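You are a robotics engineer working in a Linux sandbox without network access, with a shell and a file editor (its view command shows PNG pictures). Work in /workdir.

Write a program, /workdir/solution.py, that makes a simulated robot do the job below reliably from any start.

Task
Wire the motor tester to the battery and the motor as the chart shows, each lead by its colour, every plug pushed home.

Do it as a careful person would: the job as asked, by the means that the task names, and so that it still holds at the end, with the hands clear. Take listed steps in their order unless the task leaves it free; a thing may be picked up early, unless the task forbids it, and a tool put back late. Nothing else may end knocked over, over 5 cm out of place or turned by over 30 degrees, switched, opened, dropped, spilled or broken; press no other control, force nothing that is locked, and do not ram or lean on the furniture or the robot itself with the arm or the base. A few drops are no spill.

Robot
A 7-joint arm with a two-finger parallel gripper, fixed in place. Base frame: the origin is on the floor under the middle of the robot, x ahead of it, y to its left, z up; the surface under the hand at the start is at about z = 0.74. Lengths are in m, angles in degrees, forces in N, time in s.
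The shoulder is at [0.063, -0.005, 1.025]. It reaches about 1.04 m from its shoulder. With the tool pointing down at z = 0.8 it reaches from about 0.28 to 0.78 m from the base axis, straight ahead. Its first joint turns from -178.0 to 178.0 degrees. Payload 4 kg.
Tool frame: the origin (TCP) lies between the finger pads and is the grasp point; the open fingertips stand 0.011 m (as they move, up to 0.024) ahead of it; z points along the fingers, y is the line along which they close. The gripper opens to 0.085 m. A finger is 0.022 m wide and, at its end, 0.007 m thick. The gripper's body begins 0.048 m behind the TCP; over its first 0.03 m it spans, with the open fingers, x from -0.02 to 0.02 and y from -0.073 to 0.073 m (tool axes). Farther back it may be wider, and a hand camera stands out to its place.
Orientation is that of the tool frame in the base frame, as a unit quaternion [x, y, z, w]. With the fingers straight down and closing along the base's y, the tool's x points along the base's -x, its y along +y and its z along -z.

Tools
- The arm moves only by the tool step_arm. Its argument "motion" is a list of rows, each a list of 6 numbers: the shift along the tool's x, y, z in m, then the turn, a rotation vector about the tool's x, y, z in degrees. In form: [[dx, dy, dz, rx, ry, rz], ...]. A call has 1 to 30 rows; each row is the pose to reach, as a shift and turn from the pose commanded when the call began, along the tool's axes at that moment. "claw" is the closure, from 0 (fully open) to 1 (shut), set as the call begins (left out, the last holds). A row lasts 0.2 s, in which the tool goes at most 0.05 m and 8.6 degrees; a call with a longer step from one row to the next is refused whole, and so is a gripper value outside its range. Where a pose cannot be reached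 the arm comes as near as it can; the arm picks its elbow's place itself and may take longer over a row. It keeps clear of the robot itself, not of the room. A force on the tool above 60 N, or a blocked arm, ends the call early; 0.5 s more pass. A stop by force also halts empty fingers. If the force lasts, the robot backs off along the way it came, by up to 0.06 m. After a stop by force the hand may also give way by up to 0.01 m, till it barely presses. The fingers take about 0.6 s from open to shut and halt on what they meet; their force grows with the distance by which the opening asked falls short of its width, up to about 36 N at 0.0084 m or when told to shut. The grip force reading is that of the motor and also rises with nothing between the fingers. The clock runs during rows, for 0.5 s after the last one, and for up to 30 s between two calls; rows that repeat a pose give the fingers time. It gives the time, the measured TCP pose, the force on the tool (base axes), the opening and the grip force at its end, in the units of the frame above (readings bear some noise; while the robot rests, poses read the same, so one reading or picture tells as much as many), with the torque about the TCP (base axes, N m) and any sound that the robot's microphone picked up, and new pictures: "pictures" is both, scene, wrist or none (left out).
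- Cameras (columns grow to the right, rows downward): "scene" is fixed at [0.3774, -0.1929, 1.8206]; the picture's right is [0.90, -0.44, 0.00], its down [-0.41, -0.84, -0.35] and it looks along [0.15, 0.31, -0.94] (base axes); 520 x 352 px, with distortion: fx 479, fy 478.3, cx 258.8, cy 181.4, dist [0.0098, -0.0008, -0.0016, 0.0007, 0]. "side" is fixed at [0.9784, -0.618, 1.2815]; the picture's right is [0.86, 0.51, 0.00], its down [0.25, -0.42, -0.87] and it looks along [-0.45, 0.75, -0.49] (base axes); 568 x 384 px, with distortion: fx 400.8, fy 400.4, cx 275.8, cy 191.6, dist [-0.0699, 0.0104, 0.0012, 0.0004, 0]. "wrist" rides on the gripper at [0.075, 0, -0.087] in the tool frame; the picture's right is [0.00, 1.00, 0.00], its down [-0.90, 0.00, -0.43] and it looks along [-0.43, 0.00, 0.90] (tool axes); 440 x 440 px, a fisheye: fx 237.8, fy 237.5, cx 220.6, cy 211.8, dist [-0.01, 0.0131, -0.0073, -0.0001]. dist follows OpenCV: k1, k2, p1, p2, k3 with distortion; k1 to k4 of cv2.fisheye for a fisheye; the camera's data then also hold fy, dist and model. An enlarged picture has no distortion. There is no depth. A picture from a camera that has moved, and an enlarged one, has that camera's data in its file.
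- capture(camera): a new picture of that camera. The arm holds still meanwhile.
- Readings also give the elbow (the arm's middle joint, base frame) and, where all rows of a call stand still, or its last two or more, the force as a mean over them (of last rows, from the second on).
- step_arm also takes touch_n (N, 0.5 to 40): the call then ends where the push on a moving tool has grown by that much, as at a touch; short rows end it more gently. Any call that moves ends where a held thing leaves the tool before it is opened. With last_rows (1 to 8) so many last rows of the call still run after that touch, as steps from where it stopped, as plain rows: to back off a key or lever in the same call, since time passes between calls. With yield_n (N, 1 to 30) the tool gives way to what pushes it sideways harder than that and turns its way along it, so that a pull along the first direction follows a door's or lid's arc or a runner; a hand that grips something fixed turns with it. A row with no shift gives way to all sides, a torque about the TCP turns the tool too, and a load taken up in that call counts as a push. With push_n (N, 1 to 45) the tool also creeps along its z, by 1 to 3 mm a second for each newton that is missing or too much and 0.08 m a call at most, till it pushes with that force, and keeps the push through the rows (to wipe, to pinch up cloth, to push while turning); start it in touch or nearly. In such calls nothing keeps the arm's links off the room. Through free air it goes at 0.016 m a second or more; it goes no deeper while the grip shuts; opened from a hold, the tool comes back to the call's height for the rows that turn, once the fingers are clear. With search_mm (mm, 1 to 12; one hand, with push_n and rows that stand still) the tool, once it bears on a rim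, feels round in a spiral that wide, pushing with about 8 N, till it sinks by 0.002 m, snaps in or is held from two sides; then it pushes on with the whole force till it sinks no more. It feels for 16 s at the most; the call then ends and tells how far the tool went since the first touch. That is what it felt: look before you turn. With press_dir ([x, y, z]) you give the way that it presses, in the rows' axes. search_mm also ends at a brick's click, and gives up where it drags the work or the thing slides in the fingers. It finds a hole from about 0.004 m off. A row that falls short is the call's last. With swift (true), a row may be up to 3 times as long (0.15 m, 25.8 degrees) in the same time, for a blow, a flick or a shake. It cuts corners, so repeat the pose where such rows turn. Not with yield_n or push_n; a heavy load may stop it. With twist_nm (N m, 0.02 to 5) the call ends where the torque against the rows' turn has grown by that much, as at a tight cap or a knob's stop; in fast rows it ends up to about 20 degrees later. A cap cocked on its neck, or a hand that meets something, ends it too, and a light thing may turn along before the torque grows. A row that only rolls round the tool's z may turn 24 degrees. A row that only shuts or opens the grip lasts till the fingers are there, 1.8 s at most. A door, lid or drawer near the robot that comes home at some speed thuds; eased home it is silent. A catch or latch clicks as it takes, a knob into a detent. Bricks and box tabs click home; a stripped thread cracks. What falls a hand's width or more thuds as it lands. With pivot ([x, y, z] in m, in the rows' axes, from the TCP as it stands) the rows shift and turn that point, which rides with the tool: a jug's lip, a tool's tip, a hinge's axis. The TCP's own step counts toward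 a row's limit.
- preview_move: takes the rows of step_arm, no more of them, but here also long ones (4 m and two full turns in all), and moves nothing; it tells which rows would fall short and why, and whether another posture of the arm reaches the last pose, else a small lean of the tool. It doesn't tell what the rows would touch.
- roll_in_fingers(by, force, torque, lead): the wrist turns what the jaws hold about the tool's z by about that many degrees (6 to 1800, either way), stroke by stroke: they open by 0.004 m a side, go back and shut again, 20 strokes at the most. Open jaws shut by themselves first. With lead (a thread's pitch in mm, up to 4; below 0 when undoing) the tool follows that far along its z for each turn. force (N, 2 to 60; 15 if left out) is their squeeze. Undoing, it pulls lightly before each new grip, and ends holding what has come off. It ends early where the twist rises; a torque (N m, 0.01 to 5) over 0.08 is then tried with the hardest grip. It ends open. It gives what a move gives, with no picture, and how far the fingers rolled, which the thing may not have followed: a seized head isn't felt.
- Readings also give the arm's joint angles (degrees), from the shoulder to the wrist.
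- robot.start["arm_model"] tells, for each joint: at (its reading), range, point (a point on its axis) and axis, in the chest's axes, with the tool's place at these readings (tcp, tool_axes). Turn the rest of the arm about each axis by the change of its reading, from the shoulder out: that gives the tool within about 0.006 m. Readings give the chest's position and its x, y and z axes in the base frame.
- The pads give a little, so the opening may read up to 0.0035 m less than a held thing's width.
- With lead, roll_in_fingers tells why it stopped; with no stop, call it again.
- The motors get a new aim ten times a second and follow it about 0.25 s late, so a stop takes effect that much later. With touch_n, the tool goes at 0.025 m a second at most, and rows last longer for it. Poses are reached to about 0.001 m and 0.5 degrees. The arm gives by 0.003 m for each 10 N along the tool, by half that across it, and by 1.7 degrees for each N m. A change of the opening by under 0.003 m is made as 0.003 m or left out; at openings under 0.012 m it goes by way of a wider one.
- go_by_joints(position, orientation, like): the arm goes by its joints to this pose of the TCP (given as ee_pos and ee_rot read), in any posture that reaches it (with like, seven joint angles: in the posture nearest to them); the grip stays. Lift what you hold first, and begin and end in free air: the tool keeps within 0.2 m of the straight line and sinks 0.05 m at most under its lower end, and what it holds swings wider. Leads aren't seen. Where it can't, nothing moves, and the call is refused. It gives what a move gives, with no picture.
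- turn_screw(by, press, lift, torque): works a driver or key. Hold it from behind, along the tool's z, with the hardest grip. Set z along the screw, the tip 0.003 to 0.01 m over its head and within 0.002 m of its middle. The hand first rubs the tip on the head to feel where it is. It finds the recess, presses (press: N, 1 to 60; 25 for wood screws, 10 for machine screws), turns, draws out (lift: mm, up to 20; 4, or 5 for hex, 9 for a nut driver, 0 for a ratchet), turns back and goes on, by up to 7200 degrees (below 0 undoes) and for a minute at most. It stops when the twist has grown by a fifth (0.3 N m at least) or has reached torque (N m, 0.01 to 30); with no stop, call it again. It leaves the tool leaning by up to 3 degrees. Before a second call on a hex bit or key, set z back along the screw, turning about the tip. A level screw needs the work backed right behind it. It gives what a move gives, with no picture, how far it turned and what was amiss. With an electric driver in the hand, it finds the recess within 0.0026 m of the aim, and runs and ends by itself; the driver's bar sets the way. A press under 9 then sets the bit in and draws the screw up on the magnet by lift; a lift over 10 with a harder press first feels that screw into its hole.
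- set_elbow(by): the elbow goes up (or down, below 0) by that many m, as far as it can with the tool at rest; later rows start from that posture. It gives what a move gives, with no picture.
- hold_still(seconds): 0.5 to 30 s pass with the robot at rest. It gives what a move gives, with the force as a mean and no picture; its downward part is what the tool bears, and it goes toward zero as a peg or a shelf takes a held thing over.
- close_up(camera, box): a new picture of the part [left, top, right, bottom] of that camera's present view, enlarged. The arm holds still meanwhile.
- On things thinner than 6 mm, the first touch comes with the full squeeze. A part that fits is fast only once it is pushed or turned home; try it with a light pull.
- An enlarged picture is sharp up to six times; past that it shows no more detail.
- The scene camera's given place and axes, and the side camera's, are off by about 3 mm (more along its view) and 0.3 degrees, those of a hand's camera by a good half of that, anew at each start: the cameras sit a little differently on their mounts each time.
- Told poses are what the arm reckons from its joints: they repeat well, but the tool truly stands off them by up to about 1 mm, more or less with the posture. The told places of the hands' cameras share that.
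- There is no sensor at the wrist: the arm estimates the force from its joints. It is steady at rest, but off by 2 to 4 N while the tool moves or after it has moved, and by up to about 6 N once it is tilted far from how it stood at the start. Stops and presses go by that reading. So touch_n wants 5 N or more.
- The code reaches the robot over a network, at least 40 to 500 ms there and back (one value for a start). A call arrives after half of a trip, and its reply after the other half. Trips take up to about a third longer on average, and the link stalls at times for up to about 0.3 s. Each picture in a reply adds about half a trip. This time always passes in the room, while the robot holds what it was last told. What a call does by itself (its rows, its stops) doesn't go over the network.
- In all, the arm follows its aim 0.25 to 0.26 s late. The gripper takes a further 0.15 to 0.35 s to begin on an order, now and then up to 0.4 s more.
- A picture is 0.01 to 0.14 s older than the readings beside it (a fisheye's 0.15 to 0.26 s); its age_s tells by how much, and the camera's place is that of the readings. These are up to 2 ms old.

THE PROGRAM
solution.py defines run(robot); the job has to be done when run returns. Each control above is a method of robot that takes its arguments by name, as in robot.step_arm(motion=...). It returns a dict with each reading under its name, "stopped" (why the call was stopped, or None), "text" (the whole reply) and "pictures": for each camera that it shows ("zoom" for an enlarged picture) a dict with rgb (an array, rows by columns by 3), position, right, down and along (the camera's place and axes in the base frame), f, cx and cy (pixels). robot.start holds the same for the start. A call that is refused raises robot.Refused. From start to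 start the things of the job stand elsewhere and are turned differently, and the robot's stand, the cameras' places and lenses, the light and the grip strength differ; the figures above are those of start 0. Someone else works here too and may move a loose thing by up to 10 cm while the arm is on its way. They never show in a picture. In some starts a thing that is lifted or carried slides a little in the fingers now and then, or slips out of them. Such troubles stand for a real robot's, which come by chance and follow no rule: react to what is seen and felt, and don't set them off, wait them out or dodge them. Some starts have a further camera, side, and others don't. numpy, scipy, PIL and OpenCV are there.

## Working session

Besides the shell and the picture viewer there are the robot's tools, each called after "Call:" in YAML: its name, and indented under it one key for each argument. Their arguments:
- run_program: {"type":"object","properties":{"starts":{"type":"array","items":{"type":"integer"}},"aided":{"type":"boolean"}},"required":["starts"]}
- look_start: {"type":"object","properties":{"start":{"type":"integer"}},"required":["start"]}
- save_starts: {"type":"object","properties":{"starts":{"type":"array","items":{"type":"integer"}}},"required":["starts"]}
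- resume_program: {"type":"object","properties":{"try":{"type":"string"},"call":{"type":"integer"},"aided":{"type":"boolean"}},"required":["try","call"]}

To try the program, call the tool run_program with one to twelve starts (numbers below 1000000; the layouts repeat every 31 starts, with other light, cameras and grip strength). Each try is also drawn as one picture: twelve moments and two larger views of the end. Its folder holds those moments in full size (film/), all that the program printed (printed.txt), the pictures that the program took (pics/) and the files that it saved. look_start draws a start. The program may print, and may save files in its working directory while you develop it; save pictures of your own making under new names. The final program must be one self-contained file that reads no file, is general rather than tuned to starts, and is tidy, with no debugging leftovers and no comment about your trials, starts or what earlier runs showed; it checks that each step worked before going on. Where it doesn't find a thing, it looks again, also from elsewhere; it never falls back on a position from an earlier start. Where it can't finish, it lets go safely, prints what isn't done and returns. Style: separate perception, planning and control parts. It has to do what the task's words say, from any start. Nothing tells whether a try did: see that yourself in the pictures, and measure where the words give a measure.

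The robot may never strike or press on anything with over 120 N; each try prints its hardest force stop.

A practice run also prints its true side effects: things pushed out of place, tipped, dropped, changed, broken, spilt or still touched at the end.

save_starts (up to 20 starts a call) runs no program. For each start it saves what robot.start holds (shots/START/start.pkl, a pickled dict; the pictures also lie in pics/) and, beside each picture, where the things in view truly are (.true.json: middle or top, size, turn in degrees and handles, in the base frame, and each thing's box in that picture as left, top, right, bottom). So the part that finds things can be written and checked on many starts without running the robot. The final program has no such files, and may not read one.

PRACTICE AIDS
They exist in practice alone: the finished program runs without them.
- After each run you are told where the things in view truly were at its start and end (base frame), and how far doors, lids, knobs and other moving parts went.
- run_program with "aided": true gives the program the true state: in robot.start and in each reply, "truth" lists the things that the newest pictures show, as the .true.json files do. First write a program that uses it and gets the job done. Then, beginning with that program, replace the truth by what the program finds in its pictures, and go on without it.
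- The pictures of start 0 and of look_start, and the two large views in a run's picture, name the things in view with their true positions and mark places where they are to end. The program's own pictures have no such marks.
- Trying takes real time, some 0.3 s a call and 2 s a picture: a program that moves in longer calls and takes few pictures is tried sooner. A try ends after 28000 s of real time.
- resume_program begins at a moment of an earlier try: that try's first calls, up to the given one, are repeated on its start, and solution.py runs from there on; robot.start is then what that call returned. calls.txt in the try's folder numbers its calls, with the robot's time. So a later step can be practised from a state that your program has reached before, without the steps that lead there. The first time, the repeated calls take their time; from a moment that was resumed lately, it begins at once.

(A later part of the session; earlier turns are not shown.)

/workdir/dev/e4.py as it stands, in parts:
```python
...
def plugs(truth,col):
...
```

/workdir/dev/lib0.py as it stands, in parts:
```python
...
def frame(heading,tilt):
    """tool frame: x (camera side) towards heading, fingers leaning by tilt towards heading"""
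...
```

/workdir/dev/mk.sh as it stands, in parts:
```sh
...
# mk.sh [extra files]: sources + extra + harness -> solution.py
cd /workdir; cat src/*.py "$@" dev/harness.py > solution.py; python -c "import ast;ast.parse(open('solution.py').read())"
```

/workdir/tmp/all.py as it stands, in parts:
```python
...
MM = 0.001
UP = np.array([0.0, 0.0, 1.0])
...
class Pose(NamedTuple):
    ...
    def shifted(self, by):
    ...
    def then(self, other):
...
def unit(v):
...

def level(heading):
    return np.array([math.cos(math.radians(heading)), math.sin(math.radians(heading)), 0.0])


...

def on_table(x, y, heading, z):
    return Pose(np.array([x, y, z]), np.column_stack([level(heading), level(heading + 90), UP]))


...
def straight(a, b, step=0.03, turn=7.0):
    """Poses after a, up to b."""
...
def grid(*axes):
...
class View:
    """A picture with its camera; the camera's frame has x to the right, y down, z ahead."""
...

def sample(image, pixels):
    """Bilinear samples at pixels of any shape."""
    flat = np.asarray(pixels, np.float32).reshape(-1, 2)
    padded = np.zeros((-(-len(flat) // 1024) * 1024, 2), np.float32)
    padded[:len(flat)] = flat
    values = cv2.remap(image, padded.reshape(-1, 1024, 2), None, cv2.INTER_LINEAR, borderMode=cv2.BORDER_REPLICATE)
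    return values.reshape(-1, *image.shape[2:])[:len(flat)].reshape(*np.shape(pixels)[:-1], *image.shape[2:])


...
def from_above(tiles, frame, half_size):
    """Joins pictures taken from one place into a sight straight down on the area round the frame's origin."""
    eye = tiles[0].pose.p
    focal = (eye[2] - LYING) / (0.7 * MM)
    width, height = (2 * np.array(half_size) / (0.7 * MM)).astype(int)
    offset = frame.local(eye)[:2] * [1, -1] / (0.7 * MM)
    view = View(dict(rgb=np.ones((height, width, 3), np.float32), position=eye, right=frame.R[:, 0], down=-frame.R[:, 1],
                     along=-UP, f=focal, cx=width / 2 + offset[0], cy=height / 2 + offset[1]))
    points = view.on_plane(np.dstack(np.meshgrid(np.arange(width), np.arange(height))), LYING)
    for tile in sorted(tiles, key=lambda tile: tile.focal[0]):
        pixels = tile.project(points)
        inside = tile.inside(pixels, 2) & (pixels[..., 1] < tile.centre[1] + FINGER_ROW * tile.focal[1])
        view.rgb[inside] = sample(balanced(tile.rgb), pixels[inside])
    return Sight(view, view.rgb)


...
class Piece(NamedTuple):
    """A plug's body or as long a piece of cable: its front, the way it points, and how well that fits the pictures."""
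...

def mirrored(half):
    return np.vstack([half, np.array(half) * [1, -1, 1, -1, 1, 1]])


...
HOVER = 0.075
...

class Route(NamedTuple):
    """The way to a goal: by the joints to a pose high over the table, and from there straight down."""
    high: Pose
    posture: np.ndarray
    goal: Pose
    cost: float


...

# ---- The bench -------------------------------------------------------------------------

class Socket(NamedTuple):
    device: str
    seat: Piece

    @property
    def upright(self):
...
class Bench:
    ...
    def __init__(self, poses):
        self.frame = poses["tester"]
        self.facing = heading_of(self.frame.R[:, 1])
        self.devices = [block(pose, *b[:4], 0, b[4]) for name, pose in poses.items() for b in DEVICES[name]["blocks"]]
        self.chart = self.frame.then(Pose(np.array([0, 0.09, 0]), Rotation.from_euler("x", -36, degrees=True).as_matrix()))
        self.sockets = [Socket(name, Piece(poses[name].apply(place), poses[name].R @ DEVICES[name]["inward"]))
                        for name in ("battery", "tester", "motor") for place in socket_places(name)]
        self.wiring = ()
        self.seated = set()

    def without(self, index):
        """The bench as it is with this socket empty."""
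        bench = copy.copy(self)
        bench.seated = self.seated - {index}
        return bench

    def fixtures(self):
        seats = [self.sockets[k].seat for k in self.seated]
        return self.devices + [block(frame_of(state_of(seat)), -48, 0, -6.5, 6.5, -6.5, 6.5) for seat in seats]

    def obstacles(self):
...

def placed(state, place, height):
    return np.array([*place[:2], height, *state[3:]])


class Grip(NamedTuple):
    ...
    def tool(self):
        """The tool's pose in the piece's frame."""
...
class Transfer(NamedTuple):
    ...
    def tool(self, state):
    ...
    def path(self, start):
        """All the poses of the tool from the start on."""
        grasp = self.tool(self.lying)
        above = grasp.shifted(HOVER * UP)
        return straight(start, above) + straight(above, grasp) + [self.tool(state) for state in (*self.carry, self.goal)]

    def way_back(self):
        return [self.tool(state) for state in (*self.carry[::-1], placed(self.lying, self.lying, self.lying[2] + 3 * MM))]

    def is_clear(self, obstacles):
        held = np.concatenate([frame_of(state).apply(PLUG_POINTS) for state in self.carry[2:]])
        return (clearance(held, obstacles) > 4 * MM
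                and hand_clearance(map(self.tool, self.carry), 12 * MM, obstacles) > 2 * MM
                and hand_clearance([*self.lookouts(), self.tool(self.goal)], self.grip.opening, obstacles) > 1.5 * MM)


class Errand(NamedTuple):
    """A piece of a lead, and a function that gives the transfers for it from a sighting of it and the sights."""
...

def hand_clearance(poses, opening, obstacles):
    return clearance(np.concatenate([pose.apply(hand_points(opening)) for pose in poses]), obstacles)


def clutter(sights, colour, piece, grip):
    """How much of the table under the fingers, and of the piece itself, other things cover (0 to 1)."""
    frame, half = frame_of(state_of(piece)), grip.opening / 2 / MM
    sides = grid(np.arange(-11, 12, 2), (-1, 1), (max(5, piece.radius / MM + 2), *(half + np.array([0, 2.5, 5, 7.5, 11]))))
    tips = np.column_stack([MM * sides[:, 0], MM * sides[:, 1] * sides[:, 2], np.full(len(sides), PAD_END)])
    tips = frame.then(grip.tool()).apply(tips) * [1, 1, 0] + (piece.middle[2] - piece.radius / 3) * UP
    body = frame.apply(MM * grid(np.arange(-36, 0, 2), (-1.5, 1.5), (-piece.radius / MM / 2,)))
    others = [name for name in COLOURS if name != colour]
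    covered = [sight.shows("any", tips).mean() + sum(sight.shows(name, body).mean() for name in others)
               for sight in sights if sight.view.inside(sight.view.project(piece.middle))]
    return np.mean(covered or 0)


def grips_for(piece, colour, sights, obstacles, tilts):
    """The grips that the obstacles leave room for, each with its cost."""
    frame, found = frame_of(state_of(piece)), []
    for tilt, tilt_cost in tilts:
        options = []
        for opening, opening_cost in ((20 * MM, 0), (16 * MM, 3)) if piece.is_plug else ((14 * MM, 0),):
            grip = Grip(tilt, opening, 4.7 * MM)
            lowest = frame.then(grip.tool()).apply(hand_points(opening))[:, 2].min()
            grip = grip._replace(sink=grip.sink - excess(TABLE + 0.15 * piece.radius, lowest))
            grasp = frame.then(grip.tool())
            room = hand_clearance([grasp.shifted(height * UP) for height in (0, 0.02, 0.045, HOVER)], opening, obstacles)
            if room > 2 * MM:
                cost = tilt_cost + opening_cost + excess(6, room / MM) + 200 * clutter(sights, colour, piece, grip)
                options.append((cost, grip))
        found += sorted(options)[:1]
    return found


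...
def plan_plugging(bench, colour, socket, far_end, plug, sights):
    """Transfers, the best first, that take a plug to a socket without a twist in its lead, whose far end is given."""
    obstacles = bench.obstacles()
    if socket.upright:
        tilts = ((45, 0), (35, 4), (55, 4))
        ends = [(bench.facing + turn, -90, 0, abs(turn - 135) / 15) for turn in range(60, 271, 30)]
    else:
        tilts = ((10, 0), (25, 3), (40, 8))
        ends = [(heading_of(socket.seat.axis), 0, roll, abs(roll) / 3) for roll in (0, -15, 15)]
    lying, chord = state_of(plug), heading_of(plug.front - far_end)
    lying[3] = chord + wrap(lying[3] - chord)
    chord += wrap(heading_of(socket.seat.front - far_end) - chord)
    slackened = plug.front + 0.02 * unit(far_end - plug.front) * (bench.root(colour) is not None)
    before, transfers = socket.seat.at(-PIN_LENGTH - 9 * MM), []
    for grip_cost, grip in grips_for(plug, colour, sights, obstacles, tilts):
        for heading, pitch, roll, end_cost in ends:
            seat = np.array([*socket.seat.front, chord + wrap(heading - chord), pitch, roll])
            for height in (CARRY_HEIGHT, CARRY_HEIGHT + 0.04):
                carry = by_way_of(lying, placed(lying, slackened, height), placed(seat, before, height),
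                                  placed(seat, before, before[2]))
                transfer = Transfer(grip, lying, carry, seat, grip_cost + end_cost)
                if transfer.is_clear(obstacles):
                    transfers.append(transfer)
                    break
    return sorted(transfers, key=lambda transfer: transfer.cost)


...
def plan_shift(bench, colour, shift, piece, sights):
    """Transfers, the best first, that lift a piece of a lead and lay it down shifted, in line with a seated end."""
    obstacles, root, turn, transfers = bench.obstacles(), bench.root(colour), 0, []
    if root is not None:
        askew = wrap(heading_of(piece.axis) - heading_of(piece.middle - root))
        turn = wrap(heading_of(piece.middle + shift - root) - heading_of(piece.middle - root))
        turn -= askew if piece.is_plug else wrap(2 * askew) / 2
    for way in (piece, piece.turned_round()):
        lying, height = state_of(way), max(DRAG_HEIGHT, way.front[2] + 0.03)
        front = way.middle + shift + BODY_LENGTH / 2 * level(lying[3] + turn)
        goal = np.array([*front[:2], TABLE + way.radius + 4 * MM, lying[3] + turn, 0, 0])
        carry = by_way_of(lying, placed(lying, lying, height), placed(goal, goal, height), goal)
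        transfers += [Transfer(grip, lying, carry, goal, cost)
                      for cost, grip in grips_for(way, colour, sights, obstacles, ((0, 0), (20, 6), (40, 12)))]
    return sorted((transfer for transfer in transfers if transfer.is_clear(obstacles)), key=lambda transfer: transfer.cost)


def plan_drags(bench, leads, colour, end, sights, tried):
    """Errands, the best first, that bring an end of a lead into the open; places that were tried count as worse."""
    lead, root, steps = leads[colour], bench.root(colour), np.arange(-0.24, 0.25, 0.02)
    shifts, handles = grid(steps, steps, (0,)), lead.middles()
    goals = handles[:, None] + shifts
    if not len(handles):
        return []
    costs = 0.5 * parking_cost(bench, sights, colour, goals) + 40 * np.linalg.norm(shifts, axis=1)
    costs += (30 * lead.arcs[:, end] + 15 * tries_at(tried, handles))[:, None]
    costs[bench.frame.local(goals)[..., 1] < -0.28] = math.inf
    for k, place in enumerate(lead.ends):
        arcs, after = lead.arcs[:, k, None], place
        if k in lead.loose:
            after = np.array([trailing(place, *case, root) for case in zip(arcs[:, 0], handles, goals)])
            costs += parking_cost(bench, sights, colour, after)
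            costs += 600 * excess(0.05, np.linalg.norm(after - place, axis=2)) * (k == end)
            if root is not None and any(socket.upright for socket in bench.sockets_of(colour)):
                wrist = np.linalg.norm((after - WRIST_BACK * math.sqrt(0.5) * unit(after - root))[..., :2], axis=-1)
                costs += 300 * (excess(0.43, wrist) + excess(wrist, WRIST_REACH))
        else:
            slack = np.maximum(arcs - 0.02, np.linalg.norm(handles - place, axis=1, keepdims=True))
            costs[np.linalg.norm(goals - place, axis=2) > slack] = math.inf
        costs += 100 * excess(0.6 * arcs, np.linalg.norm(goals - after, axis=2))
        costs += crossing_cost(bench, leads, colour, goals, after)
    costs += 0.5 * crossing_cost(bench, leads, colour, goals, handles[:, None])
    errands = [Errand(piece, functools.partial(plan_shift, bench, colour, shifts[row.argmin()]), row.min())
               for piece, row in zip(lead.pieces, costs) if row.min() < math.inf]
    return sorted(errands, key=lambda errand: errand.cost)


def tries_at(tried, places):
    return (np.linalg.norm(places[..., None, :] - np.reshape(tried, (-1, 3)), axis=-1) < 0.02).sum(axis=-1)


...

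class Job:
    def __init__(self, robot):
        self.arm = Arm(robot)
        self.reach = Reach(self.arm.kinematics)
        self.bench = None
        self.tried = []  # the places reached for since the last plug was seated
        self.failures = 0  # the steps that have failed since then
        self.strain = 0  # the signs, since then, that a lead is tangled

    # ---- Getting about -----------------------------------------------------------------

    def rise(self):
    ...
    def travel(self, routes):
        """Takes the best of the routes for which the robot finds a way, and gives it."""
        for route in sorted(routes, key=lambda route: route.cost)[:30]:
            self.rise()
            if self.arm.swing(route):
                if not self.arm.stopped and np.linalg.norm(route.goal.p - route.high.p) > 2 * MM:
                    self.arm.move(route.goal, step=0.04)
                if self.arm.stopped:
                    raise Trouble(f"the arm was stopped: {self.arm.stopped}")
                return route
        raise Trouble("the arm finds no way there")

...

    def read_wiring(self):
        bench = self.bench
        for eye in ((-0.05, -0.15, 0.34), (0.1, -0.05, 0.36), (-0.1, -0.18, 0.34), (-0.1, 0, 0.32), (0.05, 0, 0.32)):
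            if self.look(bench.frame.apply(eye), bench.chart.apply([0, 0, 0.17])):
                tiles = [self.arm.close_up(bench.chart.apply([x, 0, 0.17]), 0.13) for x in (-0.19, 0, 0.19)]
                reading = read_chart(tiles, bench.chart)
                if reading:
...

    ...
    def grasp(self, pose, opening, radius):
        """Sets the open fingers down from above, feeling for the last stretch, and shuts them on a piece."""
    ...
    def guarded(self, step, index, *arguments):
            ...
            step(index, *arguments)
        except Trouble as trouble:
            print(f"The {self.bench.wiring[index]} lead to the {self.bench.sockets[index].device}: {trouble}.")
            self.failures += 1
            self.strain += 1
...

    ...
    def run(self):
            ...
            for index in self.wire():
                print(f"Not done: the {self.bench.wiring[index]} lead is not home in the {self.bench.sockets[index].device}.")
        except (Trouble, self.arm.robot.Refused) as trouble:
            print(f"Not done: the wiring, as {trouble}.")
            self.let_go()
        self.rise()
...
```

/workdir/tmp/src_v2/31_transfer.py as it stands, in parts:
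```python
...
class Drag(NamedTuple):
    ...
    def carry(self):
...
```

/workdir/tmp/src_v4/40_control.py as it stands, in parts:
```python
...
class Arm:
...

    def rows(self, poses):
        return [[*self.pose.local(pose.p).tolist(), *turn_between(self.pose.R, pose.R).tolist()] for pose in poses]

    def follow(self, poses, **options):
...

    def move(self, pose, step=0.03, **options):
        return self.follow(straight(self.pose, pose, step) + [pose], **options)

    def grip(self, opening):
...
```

```bash
cd /workdir && python - <<'EOF'
import glob
def sub(a,b):
    hits=[p for p in sorted(glob.glob('src/*.py')) if a in open(p).read()]
    assert len(hits)==1,(a,hits)
    s=open(hits[0]).read(); assert s.count(a)==1,a
    open(hits[0],'w').write(s.replace(a,b))
sub('''    view = View(dict(rgb=np.ones((height, width, 3), np.float32), position=eye, right=frame.R[:, 0], down=-frame.R[:, 1],
                     along=-UP, f=focal, cx=width / 2 + offset[0], cy=height / 2 + offset[1]))
''','''    view = View(dict(rgb=np.ones((height, width, 3), np.float32), position=eye, f=focal,
                     right=frame.R[:, 0], down=-frame.R[:, 1], along=-UP,
                     cx=width / 2 + offset[0], cy=height / 2 + offset[1]))
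''')
sub('''        self.chart = self.frame.then(Pose(np.array([0, 0.09, 0]), Rotation.from_euler("x", -36, degrees=True).as_matrix()))
''','''        self.chart = self.frame.then(CHART_PLANE)
''')
sub('''# ---- The bench -------------------------------------------------------------------------

''','''# ---- The bench -------------------------------------------------------------------------

# About where the chart leans behind the tester, in the tester's frame.
CHART_PLANE = Pose(np.array([0, 0.09, 0]), Rotation.from_euler("x", -36, degrees=True).as_matrix())


''')
sub('''        return straight(start, above) + straight(above, grasp) + [self.tool(state) for state in (*self.carry, self.goal)]
''','''        return [*straight(start, above), *straight(above, grasp), *map(self.tool, self.carry), self.tool(self.goal)]
''')
sub('''        return [self.tool(state) for state in (*self.carry[::-1], placed(self.lying, self.lying, self.lying[2] + 3 * MM))]
''','''        """The poses of the tool from the end of the carry back to just over where the piece lay."""
        return [*map(self.tool, self.carry[::-1]), self.tool(self.lying).shifted(3 * MM * UP)]
''')
sub('''    sides = grid(np.arange(-11, 12, 2), (-1, 1), (max(5, piece.radius / MM + 2), *(half + np.array([0, 2.5, 5, 7.5, 11]))))
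''','''    offsets = (max(5, piece.radius / MM + 2), *(half + np.array([0, 2.5, 5, 7.5, 11])))
    sides = grid(np.arange(-11, 12, 2), (-1, 1), offsets)
''')
sub('''            room = hand_clearance([grasp.shifted(height * UP) for height in (0, 0.02, 0.045, HOVER)], opening, obstacles)
''','''            descent = [grasp.shifted(height * UP) for height in (0, 0.02, 0.045, HOVER)]
            room = hand_clearance(descent, opening, obstacles)
''')
sub('''    options = []
    for transfer in plan_plugging(bench, colour, socket, far_end, Piece(place, unit((place - far_end) * [1, 1, 0])), []):
''','''    laid, options = Piece(place, unit((place - far_end) * [1, 1, 0])), []
    for transfer in plan_plugging(bench, colour, socket, far_end, laid, []):
''')
sub('''    return sorted((transfer for transfer in transfers if transfer.is_clear(obstacles)), key=lambda transfer: transfer.cost)
''','''    return by_cost(transfer for transfer in transfers if transfer.is_clear(obstacles))
''')
sub('''    return sorted(transfers, key=lambda transfer: transfer.cost)
''','''    return by_cost(transfers)
''')
sub('''    errands = [Errand(piece, functools.partial(plan_shift, bench, colour, shifts[row.argmin()]), row.min())
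               for piece, row in zip(lead.pieces, costs) if row.min() < math.inf]
    return sorted(errands, key=lambda errand: errand.cost)
''','''    return by_cost(Errand(piece, functools.partial(plan_shift, bench, colour, shifts[row.argmin()]), row.min())
                   for piece, row in zip(lead.pieces, costs) if row.min() < math.inf)
''')
sub("sorted(routes, key=lambda route: route.cost)[:30]","by_cost(routes)[:30]")
sub('''class Route(NamedTuple):
''','''def by_cost(plans):
    return sorted(plans, key=lambda plan: plan.cost)


class Route(NamedTuple):
''')
sub('''                print(f"Not done: the {self.bench.wiring[index]} lead is not home in the {self.bench.sockets[index].device}.")
''','''                print(f"Not done: the {self.bench.name(index)} is not home.")
''')
sub('''        except Trouble as trouble:
            print(f"The {self.bench.wiring[index]} lead to the {self.bench.sockets[index].device}: {trouble}.")
''','''        except (Trouble, self.arm.robot.Refused) as trouble:
            print(f"The {self.bench.name(index)}: {trouble}.")
''')
sub('''    def without(self, index):
''','''    def name(self, index):
        return f"{self.wiring[index]} plug for the {self.sockets[index].device}"

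    def without(self, index):
''')
sub('''    def fixtures(self):
''','''    def fixtures(self):
        """Blocks round the devices and the seated plugs."""
''')
sub('''def tries_at(tried, places):
''','''def tries_at(tried, places):
    """How often the hand has reached for each of the places."""
''')
sub('''def placed(state, place, height):
''','''def placed(state, place, height):
    """The state moved to that height over the place."""
''')
sub('''def hand_clearance(poses''','''def hand_clearance(poses''')
sub('''    def is_clear(self, obstacles):
''','''    def is_clear(self, obstacles):
        """Whether the hand and what it holds keep off the obstacles."""
''')
sub('''def mirrored(half):
''','''def mirrored(half):
    """An outline from one of its sides."""
''')
sub('''def sample(image, pixels):''','''def sample(image, pixels):''')
sub('''def level(heading):
''','''def level(heading):
    """The level unit vector with that heading."""
''')
sub('''def on_table(x, y, heading, z):
''','''def on_table(x, y, heading, z):
    """An upright pose."""
''')
sub('''    def rows(self, poses):
''','''    def rows(self, poses):
        """The poses as shifts and turns from the present one."""
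''')
sub('''    def move(self, pose, step=0.03, **options):
''','''    def move(self, pose, step=0.03, **options):
        """Goes straight to the pose, and tells whether nothing stopped the arm."""
''')
sub('''class Job:
''','''class Job:
    """Looks, plans and moves by turns, until every plug is seen to be home."""

''')
sub('''    def read_wiring(self):
''','''    def read_wiring(self):
        """Reads from the chart which colour belongs in each socket, from another place if need be."""
''')
EOF
cat src/*.py | awk 'length>120' ; dev/mk.sh; sed -n 1,40p src/40_control.py
```

```text
# ======================================================================================
# Control
# ======================================================================================

class Arm:
    """Moves the robot, takes its pictures, and keeps its latest readings."""

    def __init__(self, robot):
        self.robot = robot
        self.kinematics = Kinematics(robot.start)
        self.calibration = Calibration(np.zeros(7), Pose(np.zeros(3), np.eye(3)))
        self.popped = False  # whether a plug has been heard to come out
        self.note(robot.start)
        self.wrist = View(robot.start["pictures"]["wrist"])
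        self.mount = Pose(self.pose.local(self.wrist.pose.p), self.pose.R.T @ self.wrist.pose.R)

    def note(self, reply):
        self.joints = np.array(reply["joint angles"])
        told = Pose(np.array(reply["ee_pos"]), Rotation.from_quat(reply["ee_rot"]).as_matrix())
        self.pose = self.kinematics.drift(self.joints, self.calibration.joints).then(told)
        self.width = reply["width"]
        self.stopped = reply["stopped"]
        self.heard = " ".join(line for line in reply["text"].splitlines() if line.startswith("heard"))
        self.popped |= "pop" in self.heard
        self.steady = False

    def rows(self, poses):
        """The poses as shifts and turns from the present one."""
        return [[*self.pose.local(pose.p).tolist(), *turn_between(self.pose.R, pose.R).tolist()] for pose in poses]

    def follow(self, poses, **options):
        """Goes along the poses, and tells whether nothing stopped the arm."""
        for first in range(0, len(poses), 20):
            self.note(self.robot.step_arm(motion=self.rows(poses[first:first + 20]), **options))
            if self.stopped:
                return False
        return True

    def move(self, pose, step=0.03, **options):
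        """Goes straight to the pose, and tells whether nothing stopped the arm."""
```

Call:
run_program:
  starts: [2018,2020,2022,2023,2024,2025,2026,2027,2029,2030]

```text
start 2018: the program ran to its end; ended at 832 s after 441 calls; force stops 0; side effects: none; picture: runs/041_start2018/film.png
truly, at the start (base frame, m): black lead middle [0.32, 0.588, 0.743]; black plug middle [0.244, 0.734, 0.746], turned 48.0 degrees; black plug middle [0.418, 0.454, 0.746], turned -163.0 degrees; red lead middle [0.211, 0.433, 0.743]; red plug middle [0.115, 0.579, 0.746], turned -149.0 degrees; red plug middle [0.312, 0.29, 0.746], turned 39.0 degrees; blue lead middle [0.475, 0.176, 0.743]; blue plug middle [0.395, 0.307, 0.746], turned -149.0 degrees; blue plug middle [0.559, 0.048, 0.746], turned 33.0 degrees; yellow lead middle [0.69, 0.17, 0.743]; yellow plug middle [0.591, 0.286, 0.746], turned -140.0 degrees; yellow plug middle [0.79, 0.054, 0.746], turned -139.0 degrees; orange lead middle [0.486, 0.095, 0.743]; orange plug middle [0.397, 0.221, 0.746], turned 108.0 degrees; orange plug middle [0.597, -0.01, 0.746], turned 84.0 degrees
truly, at the end (base frame, m): black lead middle [0.398, 0.439, 0.797]; black plug middle [0.421, 0.532, 0.78], turned -13.0 degrees; black plug middle [0.466, 0.411, 0.774], turned -31.0 degrees; red lead middle [0.358, 0.494, 0.803]; red plug middle [0.341, 0.612, 0.78], turned -16.0 degrees; red plug middle [0.441, 0.436, 0.774], turned 122.0 degrees; blue lead middle [0.514, 0.264, 0.768]; blue plug middle [0.499, 0.377, 0.774], turned 158.0 degrees; blue plug middle [0.629, 0.248, 0.774], turned -33.0 degrees; yellow lead middle [0.542, 0.234, 0.768]; yellow plug middle [0.524, 0.353, 0.774], turned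 128.0 degrees; yellow plug middle [0.654, 0.223, 0.774], turned 145.0 degrees; orange lead middle [0.561, 0.211, 0.769]; orange plug middle [0.549, 0.328, 0.774], turned -168.0 degrees; orange plug middle [0.679, 0.198, 0.774], turned -21.0 degrees; wiring chart middle [0.613, 0.552, 0.873], turned -42.0 degrees
seated 10 cpu 33

start 2020: the program ran to its end; ended at 785 s after 430 calls; force stops 0; side effects: none; picture: runs/041_start2020/film.png
truly, at the start (base frame, m): black lead middle [0.361, 0.642, 0.763]; black plug middle [0.284, 0.788, 0.746], turned -144.0 degrees; black plug middle [0.432, 0.493, 0.746], turned -141.0 degrees; red lead middle [0.303, 0.57, 0.743]; red plug middle [0.21, 0.718, 0.746], turned -150.0 degrees; red plug middle [0.4, 0.425, 0.746], turned 38.0 degrees; blue lead middle [0.645, 0.281, 0.743]; blue plug middle [0.542, 0.394, 0.746], turned -138.0 degrees; blue plug middle [0.752, 0.171, 0.746], turned 44.0 degrees; yellow lead middle [0.46, 0.228, 0.743]; yellow plug middle [0.349, 0.333, 0.746], turned -150.0 degrees; yellow plug middle [0.562, 0.113, 0.746], turned 73.0 degrees; orange lead middle [0.499, 0.145, 0.743]; orange plug middle [0.405, 0.266, 0.746], turned 45.0 degrees; orange plug middle [0.589, 0.022, 0.746], turned -147.0 degrees; wiring chart middle [0.704, 0.545, 0.873], turned -38.0 degrees
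truly, at the end (base frame, m): black lead middle [0.4, 0.517, 0.828]; black plug middle [0.421, 0.602, 0.78], turned -15.0 degrees; black plug middle [0.466, 0.482, 0.774], turned 132.0 degrees; red lead middle [0.369, 0.573, 0.795]; red plug middle [0.341, 0.683, 0.78], turned 46.0 degrees; red plug middle [0.441, 0.506, 0.774], turned -19.0 degrees; blue lead middle [0.515, 0.335, 0.765]; blue plug middle [0.499, 0.448, 0.774], turned 146.0 degrees; blue plug middle [0.629, 0.318, 0.774], turned -42.0 degrees; yellow lead middle [0.539, 0.309, 0.767]; yellow plug middle [0.524, 0.423, 0.774], turned -83.0 degrees; yellow plug middle [0.654, 0.293, 0.774], turned 2.0 degrees; orange lead middle [0.563, 0.284, 0.769]; orange plug middle [0.549, 0.399, 0.774], turned -148.0 degrees; orange plug middle [0.679, 0.269, 0.774], turned 13.0 degrees; wiring chart middle [0.704, 0.545, 0.873], turned -38.0 degrees
seated 10 cpu 32

start 2022: the program ran to its end; ended at 683 s after 395 calls; force stops 0; side effects: none; picture: runs/041_start2022/film.png
truly, at the start (base frame, m): black lead middle [0.38, 0.421, 0.743]; black plug middle [0.284, 0.555, 0.746], turned 63.0 degrees; black plug middle [0.476, 0.287, 0.746], turned 139.0 degrees; red lead middle [0.319, 0.347, 0.743]; red plug middle [0.208, 0.483, 0.746], turned -143.0 degrees; red plug middle [0.433, 0.215, 0.746], turned 45.0 degrees; blue lead middle [0.743, 0.109, 0.743]; blue plug middle [0.609, 0.182, 0.746], turned -171.0 degrees; blue plug middle [0.881, 0.042, 0.746], turned 69.0 degrees; yellow lead middle [0.741, 0.086, 0.744]; yellow plug middle [0.654, 0.212, 0.746], turned 29.0 degrees; yellow plug middle [0.828, -0.04, 0.746], turned -149.0 degrees; orange lead middle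 [0.553, 0.025, 0.743]; orange plug middle [0.423, 0.105, 0.746], turned 58.0 degrees; orange plug middle [0.68, -0.06, 0.746], turned -127.0 degrees
truly, at the end (base frame, m): black lead middle [0.5, 0.373, 0.821]; black plug middle [0.492, 0.461, 0.78], turned 31.0 degrees; black plug middle [0.537, 0.34, 0.774], turned -45.0 degrees; red lead middle [0.429, 0.423, 0.803]; red plug middle [0.412, 0.542, 0.78], turned -17.0 degrees; red plug middle [0.512, 0.365, 0.774], turned 6.0 degrees; blue lead middle [0.585, 0.194, 0.764]; blue plug middle [0.57, 0.307, 0.774], turned -99.0 degrees; blue plug middle [0.7, 0.177, 0.774], turned 119.0 degrees; yellow lead middle [0.609, 0.169, 0.766]; yellow plug middle [0.595, 0.282, 0.774], turned 159.0 degrees; yellow plug middle [0.725, 0.152, 0.774], turned 36.0 degrees; orange lead middle [0.633, 0.143, 0.768]; orange plug middle [0.619, 0.257, 0.774], turned -169.0 degrees; orange plug middle [0.749, 0.127, 0.774], turned 8.0 degrees; wiring chart middle [0.677, 0.519, 0.873], turned -41.0 degrees
seated 10 cpu 29

start 2023: the program ran to its end; ended at 950 s after 502 calls; force stops 0; side effects: none; picture: runs/041_start2023/film.png
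truly, at the start (base frame, m): black lead middle [0.479, 0.179, 0.743]; black plug middle [0.495, 0.343, 0.746], turned 157.0 degrees; black plug middle [0.464, 0.015, 0.746], turned 155.0 degrees; red lead middle [0.505, 0.101, 0.743]; red plug middle [0.503, 0.276, 0.746], turned 176.0 degrees; red plug middle [0.512, -0.074, 0.746], turned 7.0 degrees; blue lead middle [0.444, -0.328, 0.743]; blue plug middle [0.44, -0.175, 0.746], turned -179.0 degrees; blue plug middle [0.453, -0.48, 0.746], turned 3.0 degrees; yellow lead middle [0.517, -0.304, 0.744]; yellow plug middle [0.484, -0.154, 0.746], turned 18.0 degrees; yellow plug middle [0.558, -0.451, 0.746], turned 162.0 degrees; orange lead middle [0.389, -0.218, 0.743]; orange plug middle [0.426, -0.07, 0.746], turned -15.0 degrees; orange plug middle [0.348, -0.365, 0.746], turned 161.0 degrees
truly, at the end (base frame, m): black lead middle [0.509, 0.021, 0.808]; black plug middle [0.574, 0.078, 0.78], turned -14.0 degrees; black plug middle [0.52, -0.039, 0.774], turned -65.0 degrees; red lead middle [0.5, 0.098, 0.802]; red plug middle [0.574, 0.192, 0.78], turned -61.0 degrees; red plug middle [0.52, -0.004, 0.774], turned -1.0 degrees; blue lead middle [0.449, -0.178, 0.771]; blue plug middle [0.52, -0.086, 0.774], turned -92.0 degrees; blue plug middle [0.52, -0.27, 0.774], turned 121.0 degrees; yellow lead middle [0.454, -0.209, 0.767]; yellow plug middle [0.52, -0.121, 0.774], turned -88.0 degrees; yellow plug middle [0.52, -0.305, 0.774], turned 139.0 degrees; orange lead middle [0.45, -0.246, 0.773]; orange plug middle [0.52, -0.156, 0.774], turned -7.0 degrees; orange plug middle [0.52, -0.34, 0.774], turned 169.0 degrees
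seated 10 cpu 47

start 2024: the program ran to its end; ended at 875 s after 441 calls; force stops 0; side effects: none; picture: runs/041_start2024/film.png
truly, at the start (base frame, m): black lead middle [0.372, 0.519, 0.743]; black plug middle [0.247, 0.626, 0.746], turned 77.0 degrees; black plug middle [0.498, 0.412, 0.746], turned 153.0 degrees; red lead middle [0.354, 0.435, 0.743]; red plug middle [0.204, 0.526, 0.746], turned -124.0 degrees; red plug middle [0.506, 0.348, 0.746], turned 65.0 degrees; blue lead middle [0.717, 0.218, 0.743]; blue plug middle [0.61, 0.328, 0.746], turned -142.0 degrees; blue plug middle [0.827, 0.112, 0.746], turned 54.0 degrees; yellow lead middle [0.606, 0.239, 0.743]; yellow plug middle [0.469, 0.307, 0.746], turned -102.0 degrees; yellow plug middle [0.737, 0.163, 0.746], turned 43.0 degrees; orange lead middle [0.582, 0.086, 0.743]; orange plug middle [0.446, 0.157, 0.746], turned 62.0 degrees; orange plug middle [0.715, 0.012, 0.746], turned -122.0 degrees
truly, at the end (base frame, m): black lead middle [0.47, 0.435, 0.802]; black plug middle [0.492, 0.532, 0.78], turned -149.0 degrees; black plug middle [0.537, 0.411, 0.774], turned 135.0 degrees; red lead middle [0.431, 0.494, 0.801]; red plug middle [0.412, 0.612, 0.78], turned -18.0 degrees; red plug middle [0.512, 0.436, 0.774], turned -40.0 degrees; blue lead middle [0.595, 0.263, 0.765]; blue plug middle [0.57, 0.377, 0.774], turned -31.0 degrees; blue plug middle [0.7, 0.248, 0.774], turned -46.0 degrees; yellow lead middle [0.609, 0.24, 0.766]; yellow plug middle [0.595, 0.353, 0.774], turned -177.0 degrees; yellow plug middle [0.725, 0.223, 0.774], turned -44.0 degrees; orange lead middle [0.633, 0.214, 0.768]; orange plug middle [0.619, 0.328, 0.774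], turned -74.0 degrees; orange plug middle [0.749, 0.198, 0.774], turned 15.0 degrees; wiring chart middle [0.695, 0.604, 0.873], turned -45.0 degrees
seated 10 cpu 34

start 2025: the program ran to its end; ended at 900 s after 405 calls; force stops 0; side effects: none; picture: runs/041_start2025/film.png
truly, at the start (base frame, m): black lead middle [0.288, 0.513, 0.743]; black plug middle [0.208, 0.657, 0.746], turned 58.0 degrees; black plug middle [0.367, 0.368, 0.746], turned 140.0 degrees; red lead middle [0.242, 0.578, 0.744]; red plug middle [0.127, 0.71, 0.746], turned -156.0 degrees; red plug middle [0.362, 0.45, 0.746], turned -158.0 degrees; blue lead middle [0.63, 0.181, 0.743]; blue plug middle [0.514, 0.28, 0.746], turned -129.0 degrees; blue plug middle [0.75, 0.085, 0.746], turned 50.0 degrees; yellow lead middle [0.419, 0.126, 0.743]; yellow plug middle [0.339, 0.256, 0.746], turned -149.0 degrees; yellow plug middle [0.5, -0.004, 0.746], turned -146.0 degrees; orange lead middle [0.549, 0.059, 0.743]; orange plug middle [0.429, 0.154, 0.746], turned 51.0 degrees; orange plug middle [0.666, -0.039, 0.746], turned -133.0 degrees
truly, at the end (base frame, m): black lead middle [0.371, 0.408, 0.789]; black plug middle [0.386, 0.496, 0.78], turned -16.0 degrees; black plug middle [0.431, 0.375, 0.774], turned 69.0 degrees; red lead middle [0.323, 0.459, 0.802]; red plug middle [0.305, 0.577, 0.78], turned -15.0 degrees; red plug middle [0.406, 0.4, 0.774], turned -124.0 degrees; blue lead middle [0.479, 0.229, 0.765]; blue plug middle [0.464, 0.342, 0.774], turned 159.0 degrees; blue plug middle [0.594, 0.212, 0.774], turned 16.0 degrees; yellow lead middle [0.502, 0.204, 0.769]; yellow plug middle [0.489, 0.317, 0.774], turned -64.0 degrees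; yellow plug middle [0.619, 0.187, 0.774], turned 9.0 degrees; orange lead middle [0.528, 0.178, 0.767]; orange plug middle [0.513, 0.293, 0.774], turned 161.0 degrees; orange plug middle [0.643, 0.163, 0.774], turned 20.0 degrees
seated 10 cpu 31

start 2026: the program ran to its end; ended at 870 s after 484 calls; force stops 0; side effects: none; picture: runs/041_start2026/film.png
truly, at the start (base frame, m): black lead middle [0.383, 0.348, 0.744]; black plug middle [0.317, 0.5, 0.746], turned 19.0 degrees; black plug middle [0.448, 0.197, 0.746], turned -157.0 degrees; red lead middle [0.379, 0.418, 0.743]; red plug middle [0.234, 0.516, 0.746], turned -127.0 degrees; red plug middle [0.526, 0.323, 0.746], turned 61.0 degrees; blue lead middle [0.711, 0.114, 0.743]; blue plug middle [0.591, 0.209, 0.746], turned -129.0 degrees; blue plug middle [0.833, 0.022, 0.746], turned 53.0 degrees; yellow lead middle [0.605, 0.048, 0.743]; yellow plug middle [0.545, 0.188, 0.746], turned -163.0 degrees; yellow plug middle [0.666, -0.093, 0.746], turned 61.0 degrees; orange lead middle [0.674, -0.021, 0.744]; orange plug middle [0.547, 0.065, 0.746], turned -34.0 degrees; orange plug middle [0.796, -0.111, 0.746], turned -125.0 degrees
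truly, at the end (base frame, m): black lead middle [0.512, 0.339, 0.797]; black plug middle [0.528, 0.426, 0.78], turned 29.0 degrees; black plug middle [0.572, 0.305, 0.774], turned -80.0 degrees; red lead middle [0.464, 0.389, 0.801]; red plug middle [0.447, 0.506, 0.78], turned -16.0 degrees; red plug middle [0.547, 0.329, 0.774], turned 129.0 degrees; blue lead middle [0.621, 0.158, 0.765]; blue plug middle [0.605, 0.271, 0.774], turned -35.0 degrees; blue plug middle [0.735, 0.141, 0.774], turned -43.0 degrees; yellow lead middle [0.649, 0.129, 0.772]; yellow plug middle [0.63, 0.247, 0.774], turned 135.0 degrees; yellow plug middle [0.76, 0.117, 0.774], turned 135.0 degrees; orange lead middle [0.67, 0.106, 0.773]; orange plug middle [0.655, 0.222, 0.774], turned 1.0 degrees; orange plug middle [0.785, 0.092, 0.774], turned 165.0 degrees; wiring chart middle [0.695, 0.523, 0.873], turned -44.0 degrees
The yellow plug for the tester: the plug does not go in.
The black plug for the battery: the plug does not go in.
seated 10 cpu 38

start 2027: the program ran to its end; ended at 796 s after 447 calls; force stops 0; side effects: none; picture: runs/041_start2027/film.png
truly, at the start (base frame, m): black lead middle [0.348, 0.548, 0.743]; black plug middle [0.251, 0.681, 0.746], turned 43.0 degrees; black plug middle [0.434, 0.408, 0.746], turned 6.0 degrees; red lead middle [0.394, 0.476, 0.744]; red plug middle [0.245, 0.567, 0.746], turned 61.0 degrees; red plug middle [0.545, 0.387, 0.746], turned -129.0 degrees; blue lead middle [0.497, 0.18, 0.743]; blue plug middle [0.405, 0.301, 0.746], turned -130.0 degrees; blue plug middle [0.591, 0.061, 0.746], turned 64.0 degrees; yellow lead middle [0.747, 0.196, 0.743]; yellow plug middle [0.624, 0.286, 0.746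], turned -127.0 degrees; yellow plug middle [0.871, 0.106, 0.746], turned -126.0 degrees; orange lead middle [0.563, 0.148, 0.745]; orange plug middle [0.423, 0.199, 0.746], turned -8.0 degrees; orange plug middle [0.671, 0.047, 0.746], turned 52.0 degrees
truly, at the end (base frame, m): black lead middle [0.469, 0.435, 0.802]; black plug middle [0.492, 0.532, 0.78], turned -149.0 degrees; black plug middle [0.537, 0.411, 0.774], turned 135.0 degrees; red lead middle [0.432, 0.496, 0.799]; red plug middle [0.412, 0.612, 0.78], turned 15.0 degrees; red plug middle [0.512, 0.436, 0.774], turned -38.0 degrees; blue lead middle [0.584, 0.264, 0.77]; blue plug middle [0.57, 0.377, 0.774], turned 124.0 degrees; blue plug middle [0.7, 0.248, 0.774], turned 97.0 degrees; yellow lead middle [0.613, 0.237, 0.766]; yellow plug middle [0.595, 0.353, 0.774], turned 148.0 degrees; yellow plug middle [0.725, 0.223, 0.774], turned 140.0 degrees; orange lead middle [0.634, 0.214, 0.767]; orange plug middle [0.619, 0.328, 0.774], turned -45.0 degrees; orange plug middle [0.749, 0.198, 0.774], turned -45.0 degrees
The red plug for the battery: the plug slipped out of the fingers.
seated 10 cpu 35

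start 2029: the program ran to its end; ended at 818 s after 467 calls; force stops 0; side effects: none; picture: runs/041_start2029/film.png
truly, at the start (base frame, m): black lead middle [0.354, 0.399, 0.743]; black plug middle [0.235, 0.514, 0.746], turned 73.0 degrees; black plug middle [0.472, 0.285, 0.746], turned 149.0 degrees; red lead middle [0.255, 0.376, 0.743]; red plug middle [0.118, 0.485, 0.746], turned -131.0 degrees; red plug middle [0.395, 0.271, 0.746], turned 58.0 degrees; blue lead middle [0.719, 0.083, 0.743]; blue plug middle [0.608, 0.189, 0.746], turned -134.0 degrees; blue plug middle [0.834, -0.018, 0.746], turned 48.0 degrees; yellow lead middle [0.606, 0.068, 0.743]; yellow plug middle [0.494, 0.172, 0.746], turned -134.0 degrees; yellow plug middle [0.718, -0.036, 0.746], turned -132.0 degrees; orange lead middle [0.528, -0.003, 0.743]; orange plug middle [0.418, 0.104, 0.746], turned 45.0 degrees; orange plug middle [0.635, -0.112, 0.746], turned -139.0 degrees
truly, at the end (base frame, m): black lead middle [0.436, 0.338, 0.796]; black plug middle [0.457, 0.426, 0.78], turned 120.0 degrees; black plug middle [0.501, 0.305, 0.774], turned -45.0 degrees; red lead middle [0.393, 0.388, 0.801]; red plug middle [0.376, 0.506, 0.78], turned -15.0 degrees; red plug middle [0.476, 0.33, 0.774], turned 15.0 degrees; blue lead middle [0.551, 0.159, 0.762]; blue plug middle [0.535, 0.271, 0.774], turned -44.0 degrees; blue plug middle [0.665, 0.141, 0.774], turned -45.0 degrees; yellow lead middle [0.573, 0.134, 0.766]; yellow plug middle [0.559, 0.247, 0.774], turned -98.0 degrees; yellow plug middle [0.689, 0.117, 0.774], turned -2.0 degrees; orange lead middle [0.598, 0.108, 0.768]; orange plug middle [0.584, 0.222, 0.774], turned 174.0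 degrees; orange plug middle [0.714, 0.092, 0.774], turned -3.0 degrees; wiring chart middle [0.699, 0.399, 0.873], turned -48.0 degrees
seated 10 cpu 41

start 2030: the program ran to its end; ended at 838 s after 406 calls; force stops 0; side effects: none; picture: runs/041_start2030/film.png
truly, at the start (base frame, m): black lead middle [0.375, 0.505, 0.744]; black plug middle [0.239, 0.598, 0.746], turned 47.0 degrees; black plug middle [0.509, 0.408, 0.746], turned -124.0 degrees; red lead middle [0.272, 0.593, 0.743]; red plug middle [0.178, 0.74, 0.746], turned -150.0 degrees; red plug middle [0.371, 0.448, 0.746], turned 38.0 degrees; blue lead middle [0.673, 0.255, 0.743]; blue plug middle [0.567, 0.364, 0.746], turned -137.0 degrees; blue plug middle [0.784, 0.148, 0.746], turned 45.0 degrees; yellow lead middle [0.474, 0.249, 0.748]; yellow plug middle [0.362, 0.347, 0.746], turned 57.0 degrees; yellow plug middle [0.544, 0.118, 0.746], turned -162.0 degrees; orange lead middle [0.467, 0.186, 0.743]; orange plug middle [0.335, 0.263, 0.746], turned 50.0 degrees; orange plug middle [0.597, 0.107, 0.746], turned -108.0 degrees; wiring chart middle [0.702, 0.603, 0.873], turned -56.0 degrees
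truly, at the end (base frame, m): black lead middle [0.398, 0.506, 0.802]; black plug middle [0.421, 0.603, 0.78], turned -151.0 degrees; black plug middle [0.466, 0.481, 0.774], turned 135.0 degrees; red lead middle [0.369, 0.572, 0.795]; red plug middle [0.341, 0.683, 0.78], turned 44.0 degrees; red plug middle [0.441, 0.506, 0.774], turned 49.0 degrees; blue lead middle [0.514, 0.336, 0.765]; blue plug middle [0.499, 0.448, 0.774], turned -169.0 degrees; blue plug middle [0.629, 0.318, 0.774], turned -31.0 degrees; yellow lead middle [0.541, 0.308, 0.769]; yellow plug middle [0.524, 0.423, 0.774], turned -45.0 degrees; yellow plug middle [0.654, 0.293, 0.774], turned -46.0 degrees; orange lead middle [0.562, 0.284, 0.769]; orange plug middle [0.549, 0.399, 0.774], turned 175.0 degrees; orange plug middle [0.679, 0.269, 0.774], turned 42.0 degrees; wiring chart middle [0.702, 0.603, 0.873], turned -56.0 degrees
seated 10 cpu 32
```

```bash
cd /workdir; python -m dev.sum 41 '*' 20 | grep -v "] out " | cut -c1-220
```

```text
041_start2018 attempts 12 drags 2 none 1 snaps 10
041_start2020 attempts 12 drags 2 none 1 snaps 10
    red 0 [412|748|p135] push 4 tip [-0.02, 0.2, 2.8] ang 1.8 heard: snap |  w 11.6 [98, 59, 35, 92, -4, -4, 141]
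041_start2022 attempts 12 drags 2 none 0 snaps 10
041_start2023 attempts 15 drags 5 none 1 snaps 10
041_start2024 attempts 14 drags 4 none 2 snaps 10
    blue 7 [191|374|p65] push 4 tip [-5.88, 0.26, 0.69] ang 1.4  |  w 11.6 [15, 58, -9, 61, 4, 54, 23]
    blue 7 [192|377|p65] push 0 tip [1.06, 0.42, 3.45] ang 3.7 heard: snap | None w 11.6 [16, 61, -8, 54, 4, 60, 23]
041_start2025 attempts 12 drags 2 none 1 snaps 10
041_start2026 attempts 15 drags 3 none 2 snaps 10
    yellow 5 [174|279|p59] push 4 tip [-2.08, -0.2, -8.34] ang 0.0  | stopped in row 10: the held thing left the tool; the commanded pose is now the measured one w 0.0 [30, 49, 17, 80
    yellow 5 [174|279|p59] ODD put back 0.0
    yellow 5 [174|279|p59] TROUBLE the plug does not go in
    red 2 [337|553|p107] push 4 tip [-4.3, 0.11, 2.51] ang 2.4  |  w 11.7 [32, 42, 6, 119, 39, -22, -25]
    red 2 [338|555|p107] push 0 tip [-0.79, 0.14, 5.7] ang 4.1  | None w 11.7 [30, 42, 3, 117, 40, -18, -27]
    red 2 [341|573|p107] push 7 tip [3.79, 0.25, 1.45] ang 0.8 heard: snap |  w 11.7 [32, 43, 6, 119, 35, -24, -22]
    black 1 [413|721|p125] push 4 tip [-10.51, -4.51, 5.98] ang 0.3  | None w 11.7 [81, 56, 31, 92, 39, 30, 70]
    black 1 [413|721|p125] ODD put back 11.7
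    black 1 [416|739|p125] STOP step_arm stopped in row 5: the force on the tool changed by as much as was asked; the commanded pose now lies on the row's line,  [1.0, 0.0, 2.5]
    black 1 [416|739|p125] TROUBLE the plug does not go in
041_start2027 attempts 14 drags 3 none 1 snaps 10
    red 0 [404|720|p125] STOP step_arm stopped in row 17: the held thing left the tool; the commanded pose is now the measured one [-1.3, 1.9, 0.4]
    red 0 [404|720|p125] ODD put back 0.0
    red 0 [404|720|p125] TROUBLE the plug slipped out of the fingers
    red 0 [429|765|p131] push 4 tip [0.36, 0.44, 2.22] ang 1.5 heard: snap |  w 11.5 [76, 58, -4, 81, 76, 45, 58]
041_start2029 attempts 14 drags 4 none 1 snaps 10
    blue 4 [151|256|p57] push 4 tip [-4.57, 0.29, 0.05] ang 0.6  |  w 11.6 [36, 42, 14, 98, -22, 34, 36]
    blue 4 [152|258|p57] push 0 tip [2.47, 0.48, 3.29] ang 2.9 heard: snap | None w 11.6 [37, 44, 15, 94, -21, 38, 34]
    blue 7 [177|309|p63] push 4 tip [-5.12, 0.8, -0.18] ang 0.6  |  w 11.6 [1, 51, -17, 78, 11, 44, 27]
    blue 7 [178|311|p63] push 0 tip [0.65, 0.83, 2.35] ang 2.7 heard: snap | None w 11.6 [2, 53, -16, 74, 11, 49, 26]
041_start2030 attempts 12 drags 2 none 1 snaps 10
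```

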